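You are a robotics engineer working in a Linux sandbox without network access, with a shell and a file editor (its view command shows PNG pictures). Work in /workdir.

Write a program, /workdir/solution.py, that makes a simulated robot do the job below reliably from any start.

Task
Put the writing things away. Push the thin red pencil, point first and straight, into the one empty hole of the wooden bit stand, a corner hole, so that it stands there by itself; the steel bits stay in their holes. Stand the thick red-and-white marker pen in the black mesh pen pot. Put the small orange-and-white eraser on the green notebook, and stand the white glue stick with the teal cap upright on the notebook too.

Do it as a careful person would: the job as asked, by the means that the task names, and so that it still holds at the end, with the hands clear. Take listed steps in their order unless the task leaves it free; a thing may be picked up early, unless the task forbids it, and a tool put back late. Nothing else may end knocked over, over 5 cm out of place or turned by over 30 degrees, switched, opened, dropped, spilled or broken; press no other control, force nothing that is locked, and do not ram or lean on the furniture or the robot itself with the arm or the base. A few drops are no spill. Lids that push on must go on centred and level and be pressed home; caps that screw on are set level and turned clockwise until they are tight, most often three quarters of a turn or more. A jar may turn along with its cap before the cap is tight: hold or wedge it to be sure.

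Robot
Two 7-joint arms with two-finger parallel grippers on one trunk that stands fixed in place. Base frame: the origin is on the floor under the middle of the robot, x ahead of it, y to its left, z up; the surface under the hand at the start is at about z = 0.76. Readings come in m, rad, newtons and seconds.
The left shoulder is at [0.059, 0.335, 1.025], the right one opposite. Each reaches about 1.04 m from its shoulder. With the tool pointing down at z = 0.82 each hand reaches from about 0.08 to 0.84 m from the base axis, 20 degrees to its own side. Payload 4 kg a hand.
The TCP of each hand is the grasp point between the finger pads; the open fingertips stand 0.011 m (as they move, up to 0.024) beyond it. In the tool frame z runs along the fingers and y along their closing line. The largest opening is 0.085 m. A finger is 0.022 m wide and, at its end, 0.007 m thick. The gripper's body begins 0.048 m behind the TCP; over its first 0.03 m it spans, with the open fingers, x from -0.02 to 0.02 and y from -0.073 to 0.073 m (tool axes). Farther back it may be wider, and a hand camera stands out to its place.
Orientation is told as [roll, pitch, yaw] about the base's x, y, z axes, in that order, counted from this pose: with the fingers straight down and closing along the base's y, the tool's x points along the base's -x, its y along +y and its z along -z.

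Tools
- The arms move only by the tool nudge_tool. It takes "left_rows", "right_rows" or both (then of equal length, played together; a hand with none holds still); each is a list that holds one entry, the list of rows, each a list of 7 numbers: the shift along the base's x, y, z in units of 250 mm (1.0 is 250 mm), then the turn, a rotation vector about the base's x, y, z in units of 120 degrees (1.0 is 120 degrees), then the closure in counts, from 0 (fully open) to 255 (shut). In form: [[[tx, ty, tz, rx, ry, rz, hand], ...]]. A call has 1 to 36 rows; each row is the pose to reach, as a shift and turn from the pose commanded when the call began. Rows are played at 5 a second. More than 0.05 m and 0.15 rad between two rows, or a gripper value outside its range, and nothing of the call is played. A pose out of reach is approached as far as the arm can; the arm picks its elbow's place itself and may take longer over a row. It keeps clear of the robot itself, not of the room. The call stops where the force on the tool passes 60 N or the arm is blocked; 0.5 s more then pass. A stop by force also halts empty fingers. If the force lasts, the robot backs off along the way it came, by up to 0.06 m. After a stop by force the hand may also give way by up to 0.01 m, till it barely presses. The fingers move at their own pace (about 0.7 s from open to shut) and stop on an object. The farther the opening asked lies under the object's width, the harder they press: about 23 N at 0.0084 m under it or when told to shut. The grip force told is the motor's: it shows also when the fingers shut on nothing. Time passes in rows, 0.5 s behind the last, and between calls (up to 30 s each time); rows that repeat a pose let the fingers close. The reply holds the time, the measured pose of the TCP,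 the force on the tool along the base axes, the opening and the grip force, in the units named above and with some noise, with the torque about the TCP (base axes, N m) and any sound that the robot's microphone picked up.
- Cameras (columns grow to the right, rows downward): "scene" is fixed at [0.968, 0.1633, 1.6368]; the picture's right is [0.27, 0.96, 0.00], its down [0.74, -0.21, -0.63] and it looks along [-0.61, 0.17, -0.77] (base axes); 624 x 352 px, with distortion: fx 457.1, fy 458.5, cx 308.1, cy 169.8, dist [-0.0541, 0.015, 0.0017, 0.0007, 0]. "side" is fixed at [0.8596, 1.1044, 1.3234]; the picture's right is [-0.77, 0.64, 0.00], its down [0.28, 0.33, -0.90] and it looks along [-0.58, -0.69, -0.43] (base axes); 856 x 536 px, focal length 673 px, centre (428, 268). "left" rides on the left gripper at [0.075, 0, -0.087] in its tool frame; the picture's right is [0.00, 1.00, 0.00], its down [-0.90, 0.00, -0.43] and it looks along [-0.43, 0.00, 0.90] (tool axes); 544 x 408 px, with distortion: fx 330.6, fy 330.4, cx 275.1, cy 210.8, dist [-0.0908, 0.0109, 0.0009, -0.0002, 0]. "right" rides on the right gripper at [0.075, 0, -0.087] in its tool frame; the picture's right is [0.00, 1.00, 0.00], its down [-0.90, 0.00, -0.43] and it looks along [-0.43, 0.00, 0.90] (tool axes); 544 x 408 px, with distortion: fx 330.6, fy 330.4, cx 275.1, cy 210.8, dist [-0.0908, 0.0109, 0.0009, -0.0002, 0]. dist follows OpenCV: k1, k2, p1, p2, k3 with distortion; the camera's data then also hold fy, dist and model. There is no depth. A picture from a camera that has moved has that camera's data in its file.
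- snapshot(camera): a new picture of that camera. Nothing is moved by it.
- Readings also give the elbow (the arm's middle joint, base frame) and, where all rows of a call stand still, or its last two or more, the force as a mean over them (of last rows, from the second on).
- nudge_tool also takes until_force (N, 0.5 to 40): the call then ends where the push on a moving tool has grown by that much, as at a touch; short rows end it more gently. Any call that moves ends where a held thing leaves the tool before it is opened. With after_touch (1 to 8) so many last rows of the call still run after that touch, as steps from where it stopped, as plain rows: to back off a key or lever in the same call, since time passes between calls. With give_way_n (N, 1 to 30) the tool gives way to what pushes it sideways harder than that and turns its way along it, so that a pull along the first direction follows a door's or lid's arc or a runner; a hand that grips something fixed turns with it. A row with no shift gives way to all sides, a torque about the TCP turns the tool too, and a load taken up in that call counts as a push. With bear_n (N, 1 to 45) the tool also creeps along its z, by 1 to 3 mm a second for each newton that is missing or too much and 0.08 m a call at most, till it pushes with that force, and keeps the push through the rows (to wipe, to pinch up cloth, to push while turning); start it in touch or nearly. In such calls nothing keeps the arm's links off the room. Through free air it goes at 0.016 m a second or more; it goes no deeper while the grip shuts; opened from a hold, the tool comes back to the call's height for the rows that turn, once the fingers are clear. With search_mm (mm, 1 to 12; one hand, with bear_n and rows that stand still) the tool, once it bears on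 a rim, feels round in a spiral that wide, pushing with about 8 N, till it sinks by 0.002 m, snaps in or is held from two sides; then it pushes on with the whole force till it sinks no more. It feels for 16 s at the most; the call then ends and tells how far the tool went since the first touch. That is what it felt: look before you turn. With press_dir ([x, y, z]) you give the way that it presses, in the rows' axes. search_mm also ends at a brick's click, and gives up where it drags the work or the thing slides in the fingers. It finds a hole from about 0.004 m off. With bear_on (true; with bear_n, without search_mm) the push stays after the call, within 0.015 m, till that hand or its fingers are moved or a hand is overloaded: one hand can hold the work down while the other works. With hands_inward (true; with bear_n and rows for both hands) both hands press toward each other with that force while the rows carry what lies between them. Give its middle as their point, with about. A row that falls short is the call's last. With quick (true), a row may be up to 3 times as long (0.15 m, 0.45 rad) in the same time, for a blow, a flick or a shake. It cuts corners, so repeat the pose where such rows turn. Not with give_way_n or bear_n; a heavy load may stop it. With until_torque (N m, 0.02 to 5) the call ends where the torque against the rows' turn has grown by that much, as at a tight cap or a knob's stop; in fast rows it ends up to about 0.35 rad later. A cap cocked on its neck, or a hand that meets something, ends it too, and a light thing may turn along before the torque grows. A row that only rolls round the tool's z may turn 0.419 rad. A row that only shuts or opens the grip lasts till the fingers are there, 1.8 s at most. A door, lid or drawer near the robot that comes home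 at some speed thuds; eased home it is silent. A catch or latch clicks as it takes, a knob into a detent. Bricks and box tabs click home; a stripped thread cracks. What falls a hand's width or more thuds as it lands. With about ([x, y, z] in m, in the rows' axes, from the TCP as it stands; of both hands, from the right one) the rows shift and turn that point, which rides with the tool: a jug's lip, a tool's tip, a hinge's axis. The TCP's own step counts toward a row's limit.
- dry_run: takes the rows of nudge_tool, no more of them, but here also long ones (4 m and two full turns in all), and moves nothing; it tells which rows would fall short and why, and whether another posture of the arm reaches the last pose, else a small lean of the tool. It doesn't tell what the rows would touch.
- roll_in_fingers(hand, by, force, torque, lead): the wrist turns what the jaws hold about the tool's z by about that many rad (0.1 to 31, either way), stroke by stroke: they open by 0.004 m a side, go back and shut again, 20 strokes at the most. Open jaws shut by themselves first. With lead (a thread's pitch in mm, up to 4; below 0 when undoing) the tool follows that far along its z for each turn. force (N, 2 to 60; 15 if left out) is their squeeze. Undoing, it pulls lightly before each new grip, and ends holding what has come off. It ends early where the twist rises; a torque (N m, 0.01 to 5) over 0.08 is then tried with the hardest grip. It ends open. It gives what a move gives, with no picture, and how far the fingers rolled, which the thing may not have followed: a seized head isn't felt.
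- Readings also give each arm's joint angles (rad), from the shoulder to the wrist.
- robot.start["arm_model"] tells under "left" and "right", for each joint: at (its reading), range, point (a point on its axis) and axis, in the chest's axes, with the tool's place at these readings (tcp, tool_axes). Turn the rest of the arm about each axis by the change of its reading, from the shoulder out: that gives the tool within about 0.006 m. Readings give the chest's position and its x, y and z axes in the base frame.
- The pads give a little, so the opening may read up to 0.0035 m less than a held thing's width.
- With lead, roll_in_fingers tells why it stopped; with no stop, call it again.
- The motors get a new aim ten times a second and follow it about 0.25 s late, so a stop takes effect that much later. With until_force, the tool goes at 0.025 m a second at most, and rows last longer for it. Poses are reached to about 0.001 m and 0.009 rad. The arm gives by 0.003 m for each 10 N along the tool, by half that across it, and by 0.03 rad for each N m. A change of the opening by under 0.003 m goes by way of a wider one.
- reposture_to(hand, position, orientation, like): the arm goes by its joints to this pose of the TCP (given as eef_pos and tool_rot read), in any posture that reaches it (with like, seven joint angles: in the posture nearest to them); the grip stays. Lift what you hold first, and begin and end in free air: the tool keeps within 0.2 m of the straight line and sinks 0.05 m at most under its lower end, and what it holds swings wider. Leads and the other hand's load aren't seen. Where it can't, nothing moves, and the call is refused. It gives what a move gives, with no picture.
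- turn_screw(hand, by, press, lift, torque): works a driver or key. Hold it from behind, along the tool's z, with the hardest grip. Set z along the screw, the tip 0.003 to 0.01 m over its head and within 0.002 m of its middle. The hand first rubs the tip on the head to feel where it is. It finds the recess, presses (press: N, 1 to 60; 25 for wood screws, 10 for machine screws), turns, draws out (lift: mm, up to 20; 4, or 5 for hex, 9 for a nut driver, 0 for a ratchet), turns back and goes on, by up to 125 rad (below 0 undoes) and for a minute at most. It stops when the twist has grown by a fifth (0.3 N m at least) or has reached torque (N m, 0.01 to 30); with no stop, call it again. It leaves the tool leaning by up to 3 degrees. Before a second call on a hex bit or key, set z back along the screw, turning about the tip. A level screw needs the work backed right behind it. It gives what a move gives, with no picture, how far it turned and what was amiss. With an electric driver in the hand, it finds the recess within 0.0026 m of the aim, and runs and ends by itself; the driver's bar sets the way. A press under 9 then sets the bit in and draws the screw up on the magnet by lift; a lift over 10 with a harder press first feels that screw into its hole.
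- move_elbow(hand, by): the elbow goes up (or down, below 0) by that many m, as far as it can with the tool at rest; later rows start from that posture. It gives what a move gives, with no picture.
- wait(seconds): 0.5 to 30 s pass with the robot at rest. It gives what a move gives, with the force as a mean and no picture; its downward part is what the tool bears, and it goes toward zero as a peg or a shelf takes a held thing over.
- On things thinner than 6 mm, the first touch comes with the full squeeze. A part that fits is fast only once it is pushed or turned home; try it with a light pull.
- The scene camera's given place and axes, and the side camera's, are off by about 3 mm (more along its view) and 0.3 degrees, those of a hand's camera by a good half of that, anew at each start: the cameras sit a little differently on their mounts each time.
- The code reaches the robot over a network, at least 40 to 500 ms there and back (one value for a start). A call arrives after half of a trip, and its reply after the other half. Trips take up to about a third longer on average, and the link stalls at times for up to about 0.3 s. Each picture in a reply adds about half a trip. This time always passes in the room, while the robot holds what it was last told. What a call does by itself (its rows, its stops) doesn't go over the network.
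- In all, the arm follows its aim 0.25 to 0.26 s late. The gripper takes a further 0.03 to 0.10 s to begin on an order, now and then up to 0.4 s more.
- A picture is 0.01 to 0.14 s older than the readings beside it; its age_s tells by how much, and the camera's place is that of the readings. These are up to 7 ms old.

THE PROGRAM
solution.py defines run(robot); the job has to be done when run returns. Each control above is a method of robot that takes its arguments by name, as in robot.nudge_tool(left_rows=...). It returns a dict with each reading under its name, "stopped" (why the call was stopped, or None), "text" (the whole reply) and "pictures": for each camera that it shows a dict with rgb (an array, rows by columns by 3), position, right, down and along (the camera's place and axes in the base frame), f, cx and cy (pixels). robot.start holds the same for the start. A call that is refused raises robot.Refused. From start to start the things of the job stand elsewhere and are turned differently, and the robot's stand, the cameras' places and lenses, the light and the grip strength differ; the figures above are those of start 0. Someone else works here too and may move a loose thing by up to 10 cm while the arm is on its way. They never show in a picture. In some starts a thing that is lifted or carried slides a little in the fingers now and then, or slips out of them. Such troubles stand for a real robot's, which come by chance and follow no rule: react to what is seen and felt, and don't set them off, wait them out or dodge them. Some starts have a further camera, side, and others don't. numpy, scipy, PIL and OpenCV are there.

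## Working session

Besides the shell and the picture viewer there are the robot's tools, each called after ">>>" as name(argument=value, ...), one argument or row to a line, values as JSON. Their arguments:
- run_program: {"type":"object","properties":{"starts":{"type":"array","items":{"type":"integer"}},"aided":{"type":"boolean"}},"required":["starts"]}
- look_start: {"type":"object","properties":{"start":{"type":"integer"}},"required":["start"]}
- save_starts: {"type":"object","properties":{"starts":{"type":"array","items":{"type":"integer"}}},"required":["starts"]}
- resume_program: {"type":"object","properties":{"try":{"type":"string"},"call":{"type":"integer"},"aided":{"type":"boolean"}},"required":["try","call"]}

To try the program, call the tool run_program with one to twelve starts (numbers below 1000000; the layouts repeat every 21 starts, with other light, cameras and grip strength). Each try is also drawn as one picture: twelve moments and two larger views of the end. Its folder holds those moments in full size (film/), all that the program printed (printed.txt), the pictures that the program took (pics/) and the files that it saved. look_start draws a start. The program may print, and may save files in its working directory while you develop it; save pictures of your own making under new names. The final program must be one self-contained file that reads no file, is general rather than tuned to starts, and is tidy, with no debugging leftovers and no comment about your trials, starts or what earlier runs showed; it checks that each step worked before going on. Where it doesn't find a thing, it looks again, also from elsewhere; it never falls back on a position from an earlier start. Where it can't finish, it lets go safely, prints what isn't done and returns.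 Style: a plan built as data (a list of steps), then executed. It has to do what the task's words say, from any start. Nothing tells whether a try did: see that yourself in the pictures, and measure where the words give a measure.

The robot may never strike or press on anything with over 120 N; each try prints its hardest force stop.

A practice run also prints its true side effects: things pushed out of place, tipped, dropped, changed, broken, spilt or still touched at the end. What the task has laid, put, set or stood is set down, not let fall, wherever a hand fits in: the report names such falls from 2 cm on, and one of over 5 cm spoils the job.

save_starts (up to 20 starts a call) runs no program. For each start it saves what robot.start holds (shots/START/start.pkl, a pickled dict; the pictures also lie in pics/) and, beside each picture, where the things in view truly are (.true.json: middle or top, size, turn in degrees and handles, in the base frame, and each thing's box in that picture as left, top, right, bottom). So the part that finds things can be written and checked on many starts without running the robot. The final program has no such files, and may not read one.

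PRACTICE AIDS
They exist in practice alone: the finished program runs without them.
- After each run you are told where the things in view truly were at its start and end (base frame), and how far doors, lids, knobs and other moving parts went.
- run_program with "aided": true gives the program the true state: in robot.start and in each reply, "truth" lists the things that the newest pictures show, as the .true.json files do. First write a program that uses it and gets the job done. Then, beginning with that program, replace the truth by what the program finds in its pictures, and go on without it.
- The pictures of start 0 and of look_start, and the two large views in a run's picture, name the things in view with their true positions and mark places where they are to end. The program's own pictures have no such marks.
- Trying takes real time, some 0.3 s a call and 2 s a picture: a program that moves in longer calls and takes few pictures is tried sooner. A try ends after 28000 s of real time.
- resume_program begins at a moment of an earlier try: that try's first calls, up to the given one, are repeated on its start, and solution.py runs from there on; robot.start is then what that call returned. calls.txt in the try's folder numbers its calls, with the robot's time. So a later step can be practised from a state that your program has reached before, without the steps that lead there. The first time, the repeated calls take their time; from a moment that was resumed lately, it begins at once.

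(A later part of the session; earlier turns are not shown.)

>>> run_program(
  starts=[197,202,192,204,205,206,207,208,209,210,211,212],
  aided=true,
)

```text
start 197: the program ran to its end; ended at 182 s after 125 calls; force stops 0; side effects: none; picture: runs/051_start197/film.png
truly, at the start (base frame, m): pencil middle [0.544, 0.021, 0.764], turned -135.0 degrees; stand hole for the size eight star bit top [0.661, 0.015, 0.77], turned -135.0 degrees; marker pen middle [0.686, 0.163, 0.769], turned -135.0 degrees; pen pot middle [0.434, -0.247, 0.809], turned 50.0 degrees; eraser middle [0.834, 0.32, 0.766], turned -123.0 degrees; notebook middle [0.909, 0.123, 0.766], turned -32.0 degrees; glue stick middle [0.528, -0.113, 0.808], turned 35.0 degrees; small cross bit middle [0.593, -0.053, 0.783], turned -45.0 degrees; narrow flat bit middle [0.612, -0.071, 0.783], turned -45.0 degrees; size twenty star bit middle [0.61, -0.036, 0.783], turned -45.0 degrees; four millimetre hex bit middle [0.629, -0.054, 0.783], turned -45.0 degrees
truly, at the end (base frame, m): pencil middle [0.664, 0.01, 0.856], turned 123.0 degrees; stand hole for the size eight star bit top [0.662, 0.013, 0.77], turned -136.0 degrees; marker pen middle [0.434, -0.242, 0.831], turned -121.0 degrees; pen pot middle [0.434, -0.248, 0.809], turned 50.0 degrees; eraser middle [0.882, 0.083, 0.779], turned -168.0 degrees; notebook middle [0.909, 0.123, 0.766], turned -32.0 degrees; glue stick middle [0.925, 0.144, 0.821], turned 62.0 degrees; right lamp switch middle [0.606, -0.982, 1.124], turned to 9.0 degrees (shut -9.0, open 9.0)
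truly, parts that move: right lamp switch turns from -9 (shut) to 9 (open) degrees: 9 at the start, 9 to 9 on the way, 9 at the end
  the marker slipped out of the fingers

start 202: the program ran to its end; ended at 190 s after 105 calls; force stops 0; side effects: none; picture: runs/051_start202/film.png
truly, at the start (base frame, m): pencil middle [0.509, -0.014, 0.764], turned -135.0 degrees; stand hole for the size eight star bit top [0.626, -0.021, 0.77], turned -135.0 degrees; marker pen middle [0.651, 0.127, 0.769], turned -135.0 degrees; pen pot middle [0.325, -0.189, 0.809], turned 68.0 degrees; eraser middle [0.894, 0.221, 0.766], turned 119.0 degrees; notebook middle [0.838, 0.056, 0.766], turned 132.0 degrees; glue stick middle [0.552, -0.163, 0.808], turned 170.0 degrees; small cross bit middle [0.558, -0.088, 0.783], turned -45.0 degrees; narrow flat bit middle [0.576, -0.107, 0.783], turned -45.0 degrees; size twenty star bit middle [0.575, -0.071, 0.783], turned -45.0 degrees; four millimetre hex bit middle [0.593, -0.09, 0.783], turned -45.0 degrees; size fifteen star bit middle [0.592, -0.054, 0.783], turned -45.0 degrees; three millimetre hex bit middle [0.61, -0.073, 0.783], turned -45.0 degrees; bit stand middle [0.601, -0.064, 0.769], turned -135.0 degrees; size ten star bit middle [0.609, -0.037, 0.783], turned -45.0 degrees; two and a half millimetre hex bit middle [0.627, -0.056, 0.783], turned -45.0 degrees
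truly, at the end (base frame, m): pencil middle [0.629, -0.026, 0.856], turned 125.0 degrees; stand hole for the size eight star bit top [0.628, -0.023, 0.77], turned -137.0 degrees; marker pen middle [0.323, -0.188, 0.831], turned -118.0 degrees; pen pot middle [0.325, -0.189, 0.809], turned 68.0 degrees; eraser middle [0.87, 0.094, 0.779], turned 104.0 degrees; notebook middle [0.838, 0.056, 0.766], turned 132.0 degrees; glue stick middle [0.797, 0.031, 0.821], turned 118.0 degrees; right lamp switch middle [0.571, -1.018, 1.124], turned to 9.0 degrees (shut -9.0, open 9.0); ring light switch middle [0.61, -0.978, 1.124], turned to 9.0 degrees (shut -9.0, open 9.0)
truly, parts that move: right lamp switch turns from -9 (shut) to 9 (open) degrees: 9 at the start, 9 to 9 on the way, 9 at the end; ring light switch turns from -9 (shut) to 9 (open) degrees: 9 at the start, 9 to 9 on the way, 9 at the end

start 192: the program ran to its end; ended at 188 s after 116 calls; force stops 0; side effects: none; picture: runs/051_start192/film.png
truly, at the start (base frame, m): pencil middle [0.58, -0.014, 0.764], turned -135.0 degrees; stand hole for the size eight star bit top [0.697, -0.02, 0.77], turned -135.0 degrees; marker pen middle [0.721, 0.127, 0.769], turned -135.0 degrees; pen pot middle [0.354, -0.182, 0.809], turned 43.0 degrees; eraser middle [0.873, 0.152, 0.766], turned -66.0 degrees; notebook middle [0.964, -0.115, 0.766], turned -150.0 degrees; glue stick middle [0.535, -0.183, 0.808], turned -143.0 degrees
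truly, at the end (base frame, m): pencil middle [0.698, -0.025, 0.856], turned 111.0 degrees; stand hole for the size eight star bit top [0.697, -0.021, 0.77], turned -135.0 degrees; marker pen middle [0.354, -0.182, 0.831], turned -132.0 degrees; pen pot middle [0.354, -0.182, 0.809], turned 43.0 degrees; eraser middle [0.909, -0.088, 0.779], turned -44.0 degrees; notebook middle [0.964, -0.115, 0.766], turned -150.0 degrees; glue stick middle [0.944, -0.153, 0.821], turned 144.0 degrees
  the marker slipped out of the fingers

start 204: the program ran to its end; ended at 298 s after 167 calls; force stops 0; side effects: none; picture: runs/051_start204/film.png
truly, at the start (base frame, m): pencil middle [0.544, -0.049, 0.764], turned -135.0 degrees; stand hole for the size eight star bit top [0.661, -0.056, 0.77], turned -135.0 degrees; marker pen middle [0.686, 0.092, 0.769], turned -135.0 degrees; pen pot middle [0.537, -0.262, 0.809], turned -13.0 degrees; eraser middle [0.776, 0.228, 0.766], turned -57.0 degrees; notebook middle [0.875, 0.006, 0.766], turned 49.0 degrees; glue stick middle [0.531, -0.012, 0.808], turned -165.0 degrees; small cross bit middle [0.593, -0.124, 0.783], turned -45.0 degrees; narrow flat bit middle [0.612, -0.142, 0.783], turned -45.0 degrees; size twenty star bit middle [0.61, -0.107, 0.783], turned -45.0 degrees; four millimetre hex bit middle [0.629, -0.125, 0.783], turned -45.0 degrees; size fifteen star bit middle [0.627, -0.09, 0.783], turned -45.0 degrees; three millimetre hex bit middle [0.646, -0.108, 0.783], turned -45.0 degrees; screw test block middle [0.622, -0.339, 0.77], turned -129.0 degrees; bit stand middle [0.636, -0.099, 0.769], turned -135.0 degrees; size ten star bit middle [0.644, -0.073, 0.783], turned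 -45.0 degrees
truly, at the end (base frame, m): pencil middle [0.662, -0.06, 0.856], turned 113.0 degrees; stand hole for the size eight star bit top [0.661, -0.056, 0.77], turned -135.0 degrees; marker pen middle [0.535, -0.264, 0.831], turned -71.0 degrees; pen pot middle [0.537, -0.262, 0.809], turned -13.0 degrees; eraser middle [0.843, 0.043, 0.779], turned 3.0 degrees; notebook middle [0.875, 0.006, 0.766], turned 49.0 degrees; glue stick middle [0.895, -0.009, 0.821], turned -169.0 degrees
  the pencil slipped out of the fingers
  the eraser slipped out of the fingers

start 205: the program ran to its end; ended at 174 s after 116 calls; force stops 0; side effects: none; picture: runs/051_start205/film.png
truly, at the start (base frame, m): pencil middle [0.544, 0.021, 0.764], turned -135.0 degrees; stand hole for the size eight star bit top [0.661, 0.015, 0.77], turned -135.0 degrees; marker pen middle [0.686, 0.163, 0.769], turned -135.0 degrees; pen pot middle [0.498, -0.226, 0.809], turned 71.0 degrees; eraser middle [0.836, 0.364, 0.766], turned -159.0 degrees; notebook middle [0.928, -0.006, 0.766], turned -122.0 degrees; glue stick middle [0.355, -0.211, 0.808], turned -70.0 degrees; small cross bit middle [0.593, -0.053, 0.783], turned -45.0 degrees; screw test block middle [0.622, -0.269, 0.77], turned -129.0 degrees; left cross screw middle [0.645, -0.241, 0.777], turned -129.0 degrees; narrow flat bit middle [0.612, -0.071, 0.783], turned -45.0 degrees; size twenty star bit middle [0.61, -0.036, 0.783], turned -45.0 degrees; four millimetre hex bit middle [0.629, -0.054, 0.783], turned -45.0 degrees; three millimetre hex bit middle [0.646, -0.037, 0.783], turned -45.0 degrees; bit stand middle [0.636, -0.028, 0.769], turned -135.0 degrees; magnetic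 bit handle middle [0.713, -0.197, 0.771], turned -44.0 degrees
truly, at the end (base frame, m): pencil middle [0.662, 0.01, 0.856], turned 102.0 degrees; stand hole for the size eight star bit top [0.661, 0.015, 0.77], turned -135.0 degrees; marker pen middle [0.495, -0.228, 0.831], turned -100.0 degrees; pen pot middle [0.498, -0.226, 0.809], turned 71.0 degrees; eraser middle [0.888, 0.017, 0.779], turned 148.0 degrees; notebook middle [0.928, -0.006, 0.766], turned -122.0 degrees; glue stick middle [0.942, -0.046, 0.821], turned 69.0 degrees; right lamp switch middle [0.606, -0.982, 1.124], turned to 9.0 degrees (shut -9.0, open 9.0)
truly, parts that move: right lamp switch turns from -9 (shut) to 9 (open) degrees: 9 at the start, 9 to 9 on the way, 9 at the end
  the glue slipped out of the fingers

start 206: the program ran to its end; ended at 522 s after 298 calls; force stops 0; side effects: none; picture: runs/051_start206/film.png
truly, at the start (base frame, m): pencil middle [0.32, 0.35, 0.764], turned -90.0 degrees; stand hole for the size eight star bit top [0.407, 0.428, 0.77], turned -90.0 degrees; marker pen middle [0.32, 0.55, 0.769], turned -90.0 degrees; pen pot middle [0.394, 0.202, 0.809], turned 10.0 degrees; eraser middle [0.318, 0.878, 0.766], turned 28.0 degrees; notebook middle [0.55, 0.579, 0.766], turned -6.0 degrees; glue stick middle [0.283, 0.297, 0.808], turned 32.0 degrees; two millimetre hex bit middle [0.433, 0.428, 0.783], turned 0.0 degrees; two and a half millimetre hex bit middle [0.433, 0.404, 0.783], turned 0.0 degrees; size ten star bit middle [0.407, 0.404, 0.783], turned 0.0 degrees; three millimetre hex bit middle [0.433, 0.38, 0.783], turned 0.0 degrees; size fifteen star bit middle [0.407, 0.38, 0.783], turned 0.0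 degrees; cross screwdriver middle [0.604, 0.415, 0.771], turned 3.0 degrees; bit stand middle [0.42, 0.38, 0.769], turned -90.0 degrees; four millimetre hex bit middle [0.433, 0.356, 0.783], turned 0.0 degrees; size twenty star bit middle [0.407, 0.356, 0.783], turned 0.0 degrees
truly, at the end (base frame, m): pencil middle [0.375, 0.379, 0.764], turned -89.0 degrees; stand hole for the size eight star bit top [0.409, 0.428, 0.77], turned -91.0 degrees; marker pen middle [0.32, 0.55, 0.769], turned -90.0 degrees; pen pot middle [0.394, 0.202, 0.809], turned 10.0 degrees; eraser middle [0.318, 0.878, 0.766], turned 28.0 degrees; notebook middle [0.55, 0.579, 0.766], turned -6.0 degrees; glue stick middle [0.283, 0.297, 0.808], turned 32.0 degrees; small cross bit middle [0.408, 0.332, 0.783], turned -1.0 degrees; narrow flat bit middle [0.434, 0.332, 0.783], turned -1.0 degrees; size twenty star bit middle [0.408, 0.356, 0.783], turned -1.0 degrees; four millimetre hex bit middle [0.434, 0.356, 0.783], turned -1.0 degrees; size fifteen star bit middle [0.408, 0.38, 0.783], turned -1.0 degrees; three millimetre hex bit middle [0.434, 0.38, 0.783], turned -1.0 degrees; bit stand middle [0.421, 0.38, 0.769], turned -91.0 degrees; size ten star bit middle [0.408, 0.404, 0.783], turned -1.0 degrees; two and a half millimetre hex bit middle [0.434, 0.404, 0.783], turned -1.0 degrees
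  the pencil slipped out of the fingers
  the fingers met something on their way down to the pencil
  the fingers met something on their way down to the pencil
  the pencil doesn't stay where it was seen
  the pencil doesn't stay where it was seen
  the pencil doesn't stay where it was seen
  the fingers met something on their way down to the pencil
  the pencil doesn't stay where it was seen
  the pencil doesn't stay where it was seen
ABORT

start 207: the program ran to its end; ended at 157 s after 103 calls; force stops 0; side effects: none; picture: runs/051_start207/film.png
truly, at the start (base frame, m): pencil middle [0.57, -0.2, 0.764], turned -90.0 degrees; stand hole for the size eight star bit top [0.657, -0.122, 0.77], turned -90.0 degrees; marker pen middle [0.57, 0.0, 0.769], turned -90.0 degrees; pen pot middle [0.618, -0.362, 0.809], turned 174.0 degrees; eraser middle [0.595, 0.394, 0.766], turned 117.0 degrees; notebook middle [0.732, 0.089, 0.766], turned -52.0 degrees; glue stick middle [0.652, -0.44, 0.808], turned -62.0 degrees; size ten star bit middle [0.657, -0.146, 0.783], turned 0.0 degrees; two millimetre hex bit middle [0.683, -0.122, 0.783], turned 0.0 degrees; two and a half millimetre hex bit middle [0.683, -0.146, 0.783], turned 0.0 degrees; size fifteen star bit middle [0.657, -0.17, 0.783], turned 0.0 degrees
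truly, at the end (base frame, m): pencil middle [0.663, -0.125, 0.856], turned 153.0 degrees; stand hole for the size eight star bit top [0.66, -0.122, 0.77], turned -91.0 degrees; marker pen middle [0.62, -0.362, 0.831], turned -58.0 degrees; pen pot middle [0.618, -0.362, 0.809], turned 174.0 degrees; eraser middle [0.791, 0.095, 0.779], turned 84.0 degrees; notebook middle [0.732, 0.089, 0.766], turned -52.0 degrees; glue stick middle [0.717, 0.073, 0.821], turned -113.0 degrees
truly, parts that move: calliper slide slides from 0 (shut) to 100 (open) mm: -0 at the start, -0 to -0 on the way, -0 at the end

start 208: the program ran to its end; ended at 237 s after 185 calls; force stops 0; side effects: marker on the floor; picture: runs/051_start208/film.png
truly, at the start (base frame, m): pencil middle [0.544, 0.021, 0.764], turned -135.0 degrees; stand hole for the size eight star bit top [0.661, 0.015, 0.77], turned -135.0 degrees; marker pen middle [0.686, 0.163, 0.769], turned -135.0 degrees; pen pot middle [0.4, -0.081, 0.809], turned -59.0 degrees; eraser middle [0.617, 0.153, 0.766], turned 51.0 degrees; notebook middle [0.881, 0.038, 0.766], turned -136.0 degrees; glue stick middle [0.37, -0.192, 0.808], turned -119.0 degrees; size ten star bit middle [0.644, -0.002, 0.783], turned -45.0 degrees; size fifteen star bit middle [0.627, -0.019, 0.783], turned -45.0 degrees; size twenty star bit middle [0.61, -0.036, 0.783], turned -45.0 degrees; small cross bit middle [0.593, -0.053, 0.783], turned -45.0 degrees; two millimetre hex bit middle [0.68, -0.004, 0.783], turned -45.0 degrees; two and a half millimetre hex bit middle [0.663, -0.021, 0.783], turned -45.0 degrees; bit stand middle [0.636, -0.028, 0.769], turned -135.0 degrees; three millimetre hex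 bit middle [0.646, -0.037, 0.783], turned -45.0 degrees; right slotted screw middle [0.6, -0.297, 0.777], turned -129.0 degrees
truly, at the end (base frame, m): pencil middle [0.658, 0.016, 0.856], turned -28.0 degrees; stand hole for the size eight star bit top [0.661, 0.015, 0.77], turned -135.0 degrees; marker pen middle [0.308, 0.241, 0.009], turned -42.0 degrees; pen pot middle [0.4, -0.081, 0.809], turned -59.0 degrees; eraser middle [0.84, 0.075, 0.779], turned 44.0 degrees; notebook middle [0.881, 0.038, 0.766], turned -136.0 degrees; glue stick middle [0.89, 0.02, 0.821], turned 138.0 degrees
  the marker slipped out of the fingers
  the marker is nowhere to be seen
  the marker is nowhere to be seen
  the marker is nowhere to be seen
NOT DONE: stand the marker in the pen pot

start 209: the program ran to its end; ended at 190 s after 128 calls; force stops 0; side effects: none; picture: runs/051_start209/film.png
truly, at the start (base frame, m): pencil middle [0.509, -0.014, 0.764], turned -135.0 degrees; stand hole for the size eight star bit top [0.626, -0.02, 0.77], turned -135.0 degrees; marker pen middle [0.651, 0.127, 0.769], turned -135.0 degrees; pen pot middle [0.446, -0.242, 0.809], turned 59.0 degrees; eraser middle [0.706, 0.245, 0.766], turned 24.0 degrees; notebook middle [0.849, -0.09, 0.766], turned -130.0 degrees; glue stick middle [0.513, -0.059, 0.808], turned -147.0 degrees; small cross bit middle [0.558, -0.088, 0.783], turned -45.0 degrees; narrow flat bit middle [0.576, -0.107, 0.783], turned -45.0 degrees; size twenty star bit middle [0.575, -0.071, 0.783], turned -45.0 degrees; screw test block middle [0.587, -0.304, 0.77], turned -129.0 degrees; four millimetre hex bit middle [0.593, -0.09, 0.783], turned -45.0 degrees; size fifteen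 star bit middle [0.592, -0.054, 0.783], turned -45.0 degrees; three millimetre hex bit middle [0.61, -0.073, 0.783], turned -45.0 degrees; bit stand middle [0.601, -0.064, 0.769], turned -135.0 degrees; size ten star bit middle [0.609, -0.037, 0.783], turned -45.0 degrees
truly, at the end (base frame, m): pencil middle [0.625, -0.024, 0.856], turned 101.0 degrees; stand hole for the size eight star bit top [0.625, -0.021, 0.77], turned -135.0 degrees; marker pen middle [0.441, -0.246, 0.831], turned -102.0 degrees; pen pot middle [0.446, -0.242, 0.809], turned 59.0 degrees; eraser middle [0.811, -0.059, 0.779], turned -40.0 degrees; notebook middle [0.849, -0.09, 0.766], turned -130.0 degrees; glue stick middle [0.848, -0.133, 0.821], turned -99.0 degrees; right lamp switch middle [0.571, -1.017, 1.124], turned to 9.0 degrees (shut -9.0, open 9.0); ring light switch middle [0.61, -0.978, 1.124], turned to 9.0 degrees (shut -9.0, open 9.0)
truly, parts that move: right lamp switch turns from -9 (shut) to 9 (open) degrees: 9 at the start, 9 to 9 on the way, 9 at the end; ring light switch turns from -9 (shut) to 9 (open) degrees: 9 at the start, 9 to 9 on the way, 9 at the end
  the pencil slipped out of the fingers

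start 210: the program ran to its end; ended at 146 s after 100 calls; force stops 0; side effects: none; picture: runs/051_start210/film.png
truly, at the start (base frame, m): pencil middle [0.32, 0.35, 0.764], turned -90.0 degrees; stand hole for the size eight star bit top [0.407, 0.428, 0.77], turned -90.0 degrees; marker pen middle [0.32, 0.55, 0.769], turned -90.0 degrees; pen pot middle [0.39, 0.243, 0.809], turned 107.0 degrees; eraser middle [0.33, 0.765, 0.766], turned -62.0 degrees; notebook middle [0.55, 0.592, 0.766], turned 88.0 degrees; glue stick middle [0.436, 0.132, 0.808], turned 0.0 degrees; two millimetre hex bit middle [0.433, 0.428, 0.783], turned 0.0 degrees; two and a half millimetre hex bit middle [0.433, 0.404, 0.783], turned 0.0 degrees; size ten star bit middle [0.407, 0.404, 0.783], turned 0.0 degrees; three millimetre hex bit middle [0.433, 0.38, 0.783], turned 0.0 degrees; size fifteen star bit middle [0.407, 0.38, 0.783], turned 0.0 degrees; four millimetre hex bit middle [0.433, 0.356, 0.783], turned 0.0 degrees; size twenty star bit middle [0.407, 0.356, 0.783], turned 0.0 degrees; bit stand middle [0.42, 0.38, 0.769], turned -90.0 degrees; small cross bit middle [0.407, 0.332, 0.783], turned 0.0 degrees
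truly, at the end (base frame, m): pencil middle [0.411, 0.43, 0.856], turned -151.0 degrees; stand hole for the size eight star bit top [0.408, 0.428, 0.77], turned -90.0 degrees; marker pen middle [0.391, 0.253, 0.831], turned -81.0 degrees; pen pot middle [0.39, 0.243, 0.809], turned 107.0 degrees; eraser middle [0.505, 0.591, 0.779], turned -105.0 degrees; notebook middle [0.55, 0.592, 0.766], turned 88.0 degrees; glue stick middle [0.576, 0.623, 0.821], turned 76.0 degrees

start 211: the program ran to its end; ended at 176 s after 108 calls; force stops 0; side effects: none; picture: runs/051_start211/film.png
truly, at the start (base frame, m): pencil middle [0.37, 0.45, 0.764], turned -90.0 degrees; stand hole for the size eight star bit top [0.457, 0.528, 0.77], turned -90.0 degrees; marker pen middle [0.37, 0.65, 0.769], turned -90.0 degrees; pen pot middle [0.453, 0.314, 0.809], turned -82.0 degrees; eraser middle [0.473, 0.959, 0.766], turned 131.0 degrees; notebook middle [0.625, 0.685, 0.766], turned -54.0 degrees; glue stick middle [0.337, 0.176, 0.808], turned 101.0 degrees; size twenty star bit middle [0.457, 0.456, 0.783], turned 0.0 degrees; small cross bit middle [0.457, 0.432, 0.783], turned 0.0 degrees; size fifteen star bit middle [0.457, 0.48, 0.783], turned 0.0 degrees; size ten star bit middle [0.457, 0.504, 0.783], turned 0.0 degrees; four millimetre hex bit middle [0.483, 0.456, 0.783], turned 0.0 degrees; three millimetre hex bit middle [0.483, 0.48, 0.783], turned 0.0 degrees; narrow flat bit middle [0.483, 0.432, 0.783], turned 0.0 degrees; two and a half millimetre hex bit middle [0.483, 0.504, 0.783], turned 0.0 degrees; two millimetre hex bit middle [0.483, 0.528, 0.783], turned 0.0 degrees
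truly, at the end (base frame, m): pencil middle [0.453, 0.529, 0.856], turned -4.0 degrees; stand hole for the size eight star bit top [0.457, 0.528, 0.77], turned -90.0 degrees; marker pen middle [0.449, 0.309, 0.831], turned 72.0 degrees; pen pot middle [0.453, 0.314, 0.809], turned -82.0 degrees; eraser middle [0.584, 0.653, 0.779], turned 81.0 degrees; notebook middle [0.625, 0.685, 0.766], turned -54.0 degrees; glue stick middle [0.644, 0.693, 0.821], turned 61.0 degrees

start 212: the program ran to its end; ended at 158 s after 100 calls; force stops 0; side effects: none; picture: runs/051_start212/film.png
truly, at the start (base frame, m): pencil middle [0.544, 0.092, 0.764], turned -135.0 degrees; stand hole for the size eight star bit top [0.661, 0.086, 0.77], turned -135.0 degrees; marker pen middle [0.686, 0.233, 0.769], turned -135.0 degrees; pen pot middle [0.321, -0.083, 0.809], turned 14.0 degrees; eraser middle [0.808, 0.434, 0.766], turned 93.0 degrees; notebook middle [0.859, 0.159, 0.766], turned 45.0 degrees; glue stick middle [0.431, -0.052, 0.808], turned -30.0 degrees; small cross bit middle [0.593, 0.018, 0.783], turned -45.0 degrees; narrow flat bit middle [0.612, -0.001, 0.783], turned -45.0 degrees; size twenty star bit middle [0.61, 0.035, 0.783], turned -45.0 degrees; four millimetre hex bit middle [0.629, 0.016, 0.783], turned -45.0 degrees
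truly, at the end (base frame, m): pencil middle [0.663, 0.081, 0.856], turned 112.0 degrees; stand hole for the size eight star bit top [0.662, 0.084, 0.77], turned -136.0 degrees; marker pen middle [0.323, -0.081, 0.831], turned -117.0 degrees; pen pot middle [0.321, -0.083, 0.809], turned 14.0 degrees; eraser middle [0.826, 0.197, 0.779], turned 58.0 degrees; notebook middle [0.859, 0.159, 0.766], turned 45.0 degrees; glue stick middle [0.874, 0.144, 0.821], turned 63.0 degrees; right lamp switch middle [0.606, -0.911, 1.124], turned to 9.0 degrees (shut -9.0, open 9.0); ring light switch middle [0.646, -0.872, 1.124], turned to 9.0 degrees (shut -9.0, open 9.0)
truly, parts that move: ring light switch turns from -9 (shut) to 9 (open) degrees: 9 at the start, 9 to 9 on the way, 9 at the end; right lamp switch turns from -9 (shut) to 9 (open) degrees: 9 at the start, 9 to 9 on the way, 9 at the end
```

```bash
cd /workdir && grep -v 'best_route\|dry' runs/051_start206/log.txt | cut -c1-170 | grep -v '^    see \(pot\|glue\|marker\|eraser\|notebook\)' | awk '/slipped/{f=1} f' | head -75
```

```text
>>>   the pencil slipped out of the fingers
#19 t30.5 nudge l n1 p[0.3203 0.3975 0.8238] y-89 t45 w0.0299 f[0.1 0.0 -1.3] q[-0.8 2.0 0.0 0.9 2.2]
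#20 t32.1 nudge l n5 p[0.3204 0.3971 0.8942] y-89 t45 w0.0299 f[-1.0 -0.1 -0.8] q[-0.9 2.0 -0.1 1.1 2.1]
#21 snap left
    see pencil 0.99 [0.320 0.354] err [0 4 -0] 0.6
    best_grip left [0.32 0.40 0.79 -1.56 0.79] w0.0076 cost 7.5 cpu 0.1
#23 t34.5 nudge l n5 p[0.3189 0.4769 0.8708] y-89 t40 w0.0341 f[0.0 -0.7 -0.2] q[-0.9 1.9 0.1 1.1 2.2]
#24 snap left
    see pencil 0.99 [0.322 0.353] err [2 3 -0] -0.2
    best_grip left [0.32 0.40 0.79 -1.57 0.79] w0.0076 cost 7.6 cpu 0.1
#26 t36.9 nudge l n5 p[0.3220 0.3972 0.8051] y-90 t45 w0.0341 f[-0.8 -0.4 0.2] q[-0.8 2.0 0.1 0.8 2.2]
#27 snap left
      TRUTH pencil [0.320 0.350 0.764] -> [0.375 0.379 0.764] yaw -90.0->-89.0 tilt 36 z [0.758, 0.769]
    see pencil 0.81 [0.378 0.382] err [3 3 -0] -0.6
    best_grip left [0.38 0.43 0.79 -1.56 0.79] w0.0076 cost 126.2 cpu 0.1
    best_grip left [0.38 0.44 0.79 1.58 0.30] w0.0076 cost 60.9 cpu 0.1
#29 t41.1 nudge l n14 p[0.3693 0.3698 0.9588] y4 t19 w0.0218 f[0.7 0.5 -0.1] q[-1.2 2.3 -0.8 0.9 1.0]
#30 t44.6 nudge l n14 p[0.3787 0.3260 0.9178] y90 t12 w0.0218 f[0.9 -0.6 0.5] q[-1.2 2.1 -0.9 1.5 -0.5]
#31 snap left
    see pencil 0.93 [0.372 0.379] err [-3 -0 -0] -0.1
    best_grip left [0.37 0.44 0.79 1.59 0.30] w0.0076 cost 39.0 cpu 0.1
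#33 t47.5 nudge l n7 p[0.3707 0.4412 0.8043] y91 t17 w0.0218 f[-0.3 -0.7 0.0] q[-1.5 2.3 -1.2 1.1 -0.1]
#34 snap left
    see pencil 0.79 [0.376 0.377] err [1 -2 -0] 2.0
    best_grip left [0.37 0.44 0.79 1.62 0.30] w0.0076 cost 55.1 cpu 0.1
#35 t49.4 nudge l n9 uf p[0.3734 0.4401 0.7984] y93 t17 w0.0218 f[0.0 -0.4 0.6] q[-1.5 2.2 -1.2 1.1 -0.2] STOP stopped in row 5 (left hand): the force on the tool changed
>>>   the fingers met something on their way down to the pencil
#36 t51.0 nudge l n5 p[0.3734 0.4403 0.8683] y93 t17 w0.0218 f[-0.2 0.7 -0.2] q[-1.3 2.2 -1.0 1.2 -0.2]
    best_grip left [0.37 0.42 0.79 -1.52 0.79] w0.0076 cost 126.2 cpu 0.0
    best_grip left [0.37 0.44 0.79 1.62 0.30] w0.0076 cost 55.1 cpu 0.1
#38 t53.4 nudge l n6 p[0.3787 0.3212 0.9173] y93 t12 w0.0218 f[-0.1 -0.5 -0.3] q[-1.2 2.1 -0.9 1.5 -0.6]
#39 snap left
    see pencil 0.94 [0.372 0.378] err [-3 -1 -0] -0.1
    best_grip left [0.37 0.44 0.79 1.59 0.30] w0.0076 cost 39.8 cpu 0.1
#41 t56.1 nudge l n7 p[0.3711 0.4414 0.8047] y91 t17 w0.0218 f[-0.7 -0.5 0.1] q[-1.5 2.2 -1.2 1.1 -0.1]
#42 snap left
    see pencil 0.78 [0.374 0.377] err [-1 -2 -0] 1.1
    best_grip left [0.37 0.44 0.79 1.61 0.30] w0.0076 cost 51.1 cpu 0.1
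#43 t58.2 nudge l n9 uf p[0.3722 0.4389 0.7983] y92 t17 w0.0218 f[-0.6 0.0 1.0] q[-1.5 2.3 -1.3 1.1 -0.1] STOP stopped in row 5 (left hand): the force on the tool changed
>>>   the fingers met something on their way down to the pencil
#44 t59.8 nudge l n5 p[0.3725 0.4386 0.8682] y92 t17 w0.0218 f[-0.9 -0.1 -0.7] q[-1.3 2.2 -1.0 1.2 -0.2]
    best_grip left [0.37 0.44 0.79 -1.53 0.79] w0.0076 cost 121.8 cpu 0.1
    best_grip left [0.37 0.45 0.79 -1.53 0.85] w0.0076 cost 63.7 cpu 0.1
#46 t63.8 nudge l n14 p[0.3800 0.4790 0.9831] y-7 t29 w0.0218 f[0.6 0.4 -0.4] q[-1.4 2.2 -0.6 0.7 1.3]
#47 t67.0 nudge l n13 p[0.3698 0.5000 0.8717] y-88 t40 w0.0218 f[-1.0 -0.2 0.9] q[-1.1 1.7 0.2 1.2 1.9]
#48 snap left
    see pencil 0.99 [0.377 0.383] err [2 4 -0] -0.4
    best_grip left [0.38 0.45 0.79 1.58 0.30] w0.0076 cost 39.8 cpu 0.1
#50 t71.3 nudge l n14 p[0.3835 0.4912 0.9180] y10 t20 w0.0218 f[-0.2 0.0 -0.4] q[-0.5 2.3 -0.1 0.4 0.5]
#51 t74.6 nudge l n13 p[0.3754 0.4456 0.8046] y90 t17 w0.0214 f[0.0 0.2 3.2] q[0.5 2.3 0.2 0.3 -1.6]
#52 snap left
    see pencil 0.79 [0.373 0.378] err [-2 -1 -0] -0.8
    best_grip left [0.37 0.31 0.79 -1.57 0.30] w0.0076 cost 66.6 cpu 0.1
#54 t78.9 nudge l n14 p[0.3867 0.3838 0.9274] y-9 t16 w0.0221 f[0.1 -0.4 0.1] q[-0.1 2.3 -0.2 0.5 0.6]
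#55 t82.1 nudge l n13 p[0.3724 0.3145 0.8047] y-90 t17 w0.0221 f[0.5 0.2 0.0] q[-0.4 2.2 -0.2 0.5 2.0]
#56 snap left
    see pencil 0.78 [0.375 0.382] err [-0 3 -0] 0.5
    best_grip left [0.37 0.45 0.79 -1.54 0.00] w0.0076 cost 26.1 cpu 0.1
#58 t85.1 nudge l n7 p[0.3731 0.4477 0.8041] y-89 t0 w0.0221 f[-0.2 0.5 -0.4] q[-0.1 2.2 0.1 0.4 1.8]
#59 snap left
    see pencil 0.83 [0.376 0.383] err [1 4 -0] -1.2
    best_grip left [0.38 0.45 0.79 1.57 0.30] w0.0076 cost 39.0 cpu 0.1
#61 t89.2 nudge l n14 p[0.3745 0.4536 0.8656] y10 t7 w0.0221 f[0.2 -0.2 -0.2] q[0.3 2.2 -0.2 0.5 0.5]
#62 t92.5 nudge l n13 p[0.3756 0.4461 0.8044] y90 t17 w0.0216 f[-0.6 0.4 2.5] q[0.8 2.3 -0.3 0.4 -1.1]
#63 snap left
    see pencil 0.79 [0.375 0.378] err [0 -1 -0] 1.6
    best_grip left [0.37 0.45 0.79 -1.53 0.85] w0.0076 cost 61.9 cpu 0.1
#65 t96.7 nudge l n14 p[0.3676 0.4314 0.9422] y-10 t22 w0.0219 f[0.8 -0.6 0.8] q[1.4 2.4 0.1 0.5 0.6]
#66 t99.9 nudge l n13 p[0.3715 0.4535 0.8039] y-87 t49 w0.0219 f[-0.2 1.0 -0.5] q[1.8 1.8 0.6 1.2 1.6]
#67 snap left
    see pencil 0.97 [0.377 0.382] err [2 3 -0] 0.5
    best_grip left [0.37 0.44 0.79 1.60 0.30] w0.0076 cost 38.7 cpu 0.1
#69 t104.1 nudge l n14 p[0.4124 0.4765 0.9429] y10 t26 w0.0219 f[0.4 -0.2 -0.4] q[1.8 2.3 0.0 0.3 0.3]
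#70 t108.0 nudge l n13 p[0.3754 0.4442 0.8050] y92 t17 w0.0219 f[0.1 -0.7 0.1] q[2.7 2.3 1.1 0.6 -2.5]
#71 snap left
```

```bash
cd /workdir && grep -B14 -A6 'slipped' runs/051_start208/log.txt | cut -c1-190
```

```text
#44 snap left
    see marker 0.97 [0.689 0.163] err [3 0 0] -2.1
    see eraser 0.99 [0.618 0.153] err [1 0 0] -2.6
    best_grip left [0.65 0.12 0.79 0.75 0.79] w0.018 cost 19.4 cpu 0.1
    best_route to [0.65 0.12 0.82 0.75 0.79] cost 0.7 cpu 0.4
#46 t66.9 nudge l n6 p[0.6452 0.1228 0.8150] y43 t45 w0.0321 f[0.7 -0.6 1.3] q[1.0 1.5 -0.1 0.6 -1.4]
#47 snap left
    see marker 0.96 [0.688 0.163] err [2 -0 0] -2.6
    best_grip left [0.64 0.12 0.79 0.74 0.79] w0.018 cost 21.0 cpu 0.0
#48 t69.2 nudge l n7 uf p[0.6430 0.1216 0.7873] y43 t45 w0.0321 f[0.5 -0.2 0.3] q[1.0 1.5 -0.1 0.6 -1.4]
#49 t70.2 nudge l n1 p[0.6434 0.1219 0.7873] y42 t45 w0.0205 f[-0.7 0.6 0.4] q[1.0 1.5 -0.1 0.6 -1.4]
#50 t71.6 nudge l n4 p[0.6431 0.1213 0.8265] y43 t45 w0.0205 f[-0.4 0.5 -0.5] q[1.0 1.5 -0.1 0.7 -1.4]
    best_route to [0.53 0.01 1.03 1.05 -0.78] cost 5.3 cpu 0.4
#52 t76.3 nudge l n18 p[0.5346 0.0154 1.0288] y60 t-45 w0.0001 f[0.4 0.0 0.1] q[0.4 1.1 -1.0 1.7 -1.1] heard=thud
>>>   the marker slipped out of the fingers
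#53 t77.5 nudge l n1 p[0.5346 0.0154 1.0288] y60 t-45 w0.0302 f[-0.7 -0.2 -0.2] q[0.4 1.1 -1.0 1.7 -1.1] heard=thud
#54 snap left
      TRUTH marker [0.686 0.163 0.769] -> [0.308 0.241 0.009] yaw -135.0->-42.0 tilt 175 z [-0.001, 0.02]
#55 snap scene
#56 snap side
    best_route to [0.54 0.02 1.08 1.05 0.00] cost 1.3 cpu 0.3
```

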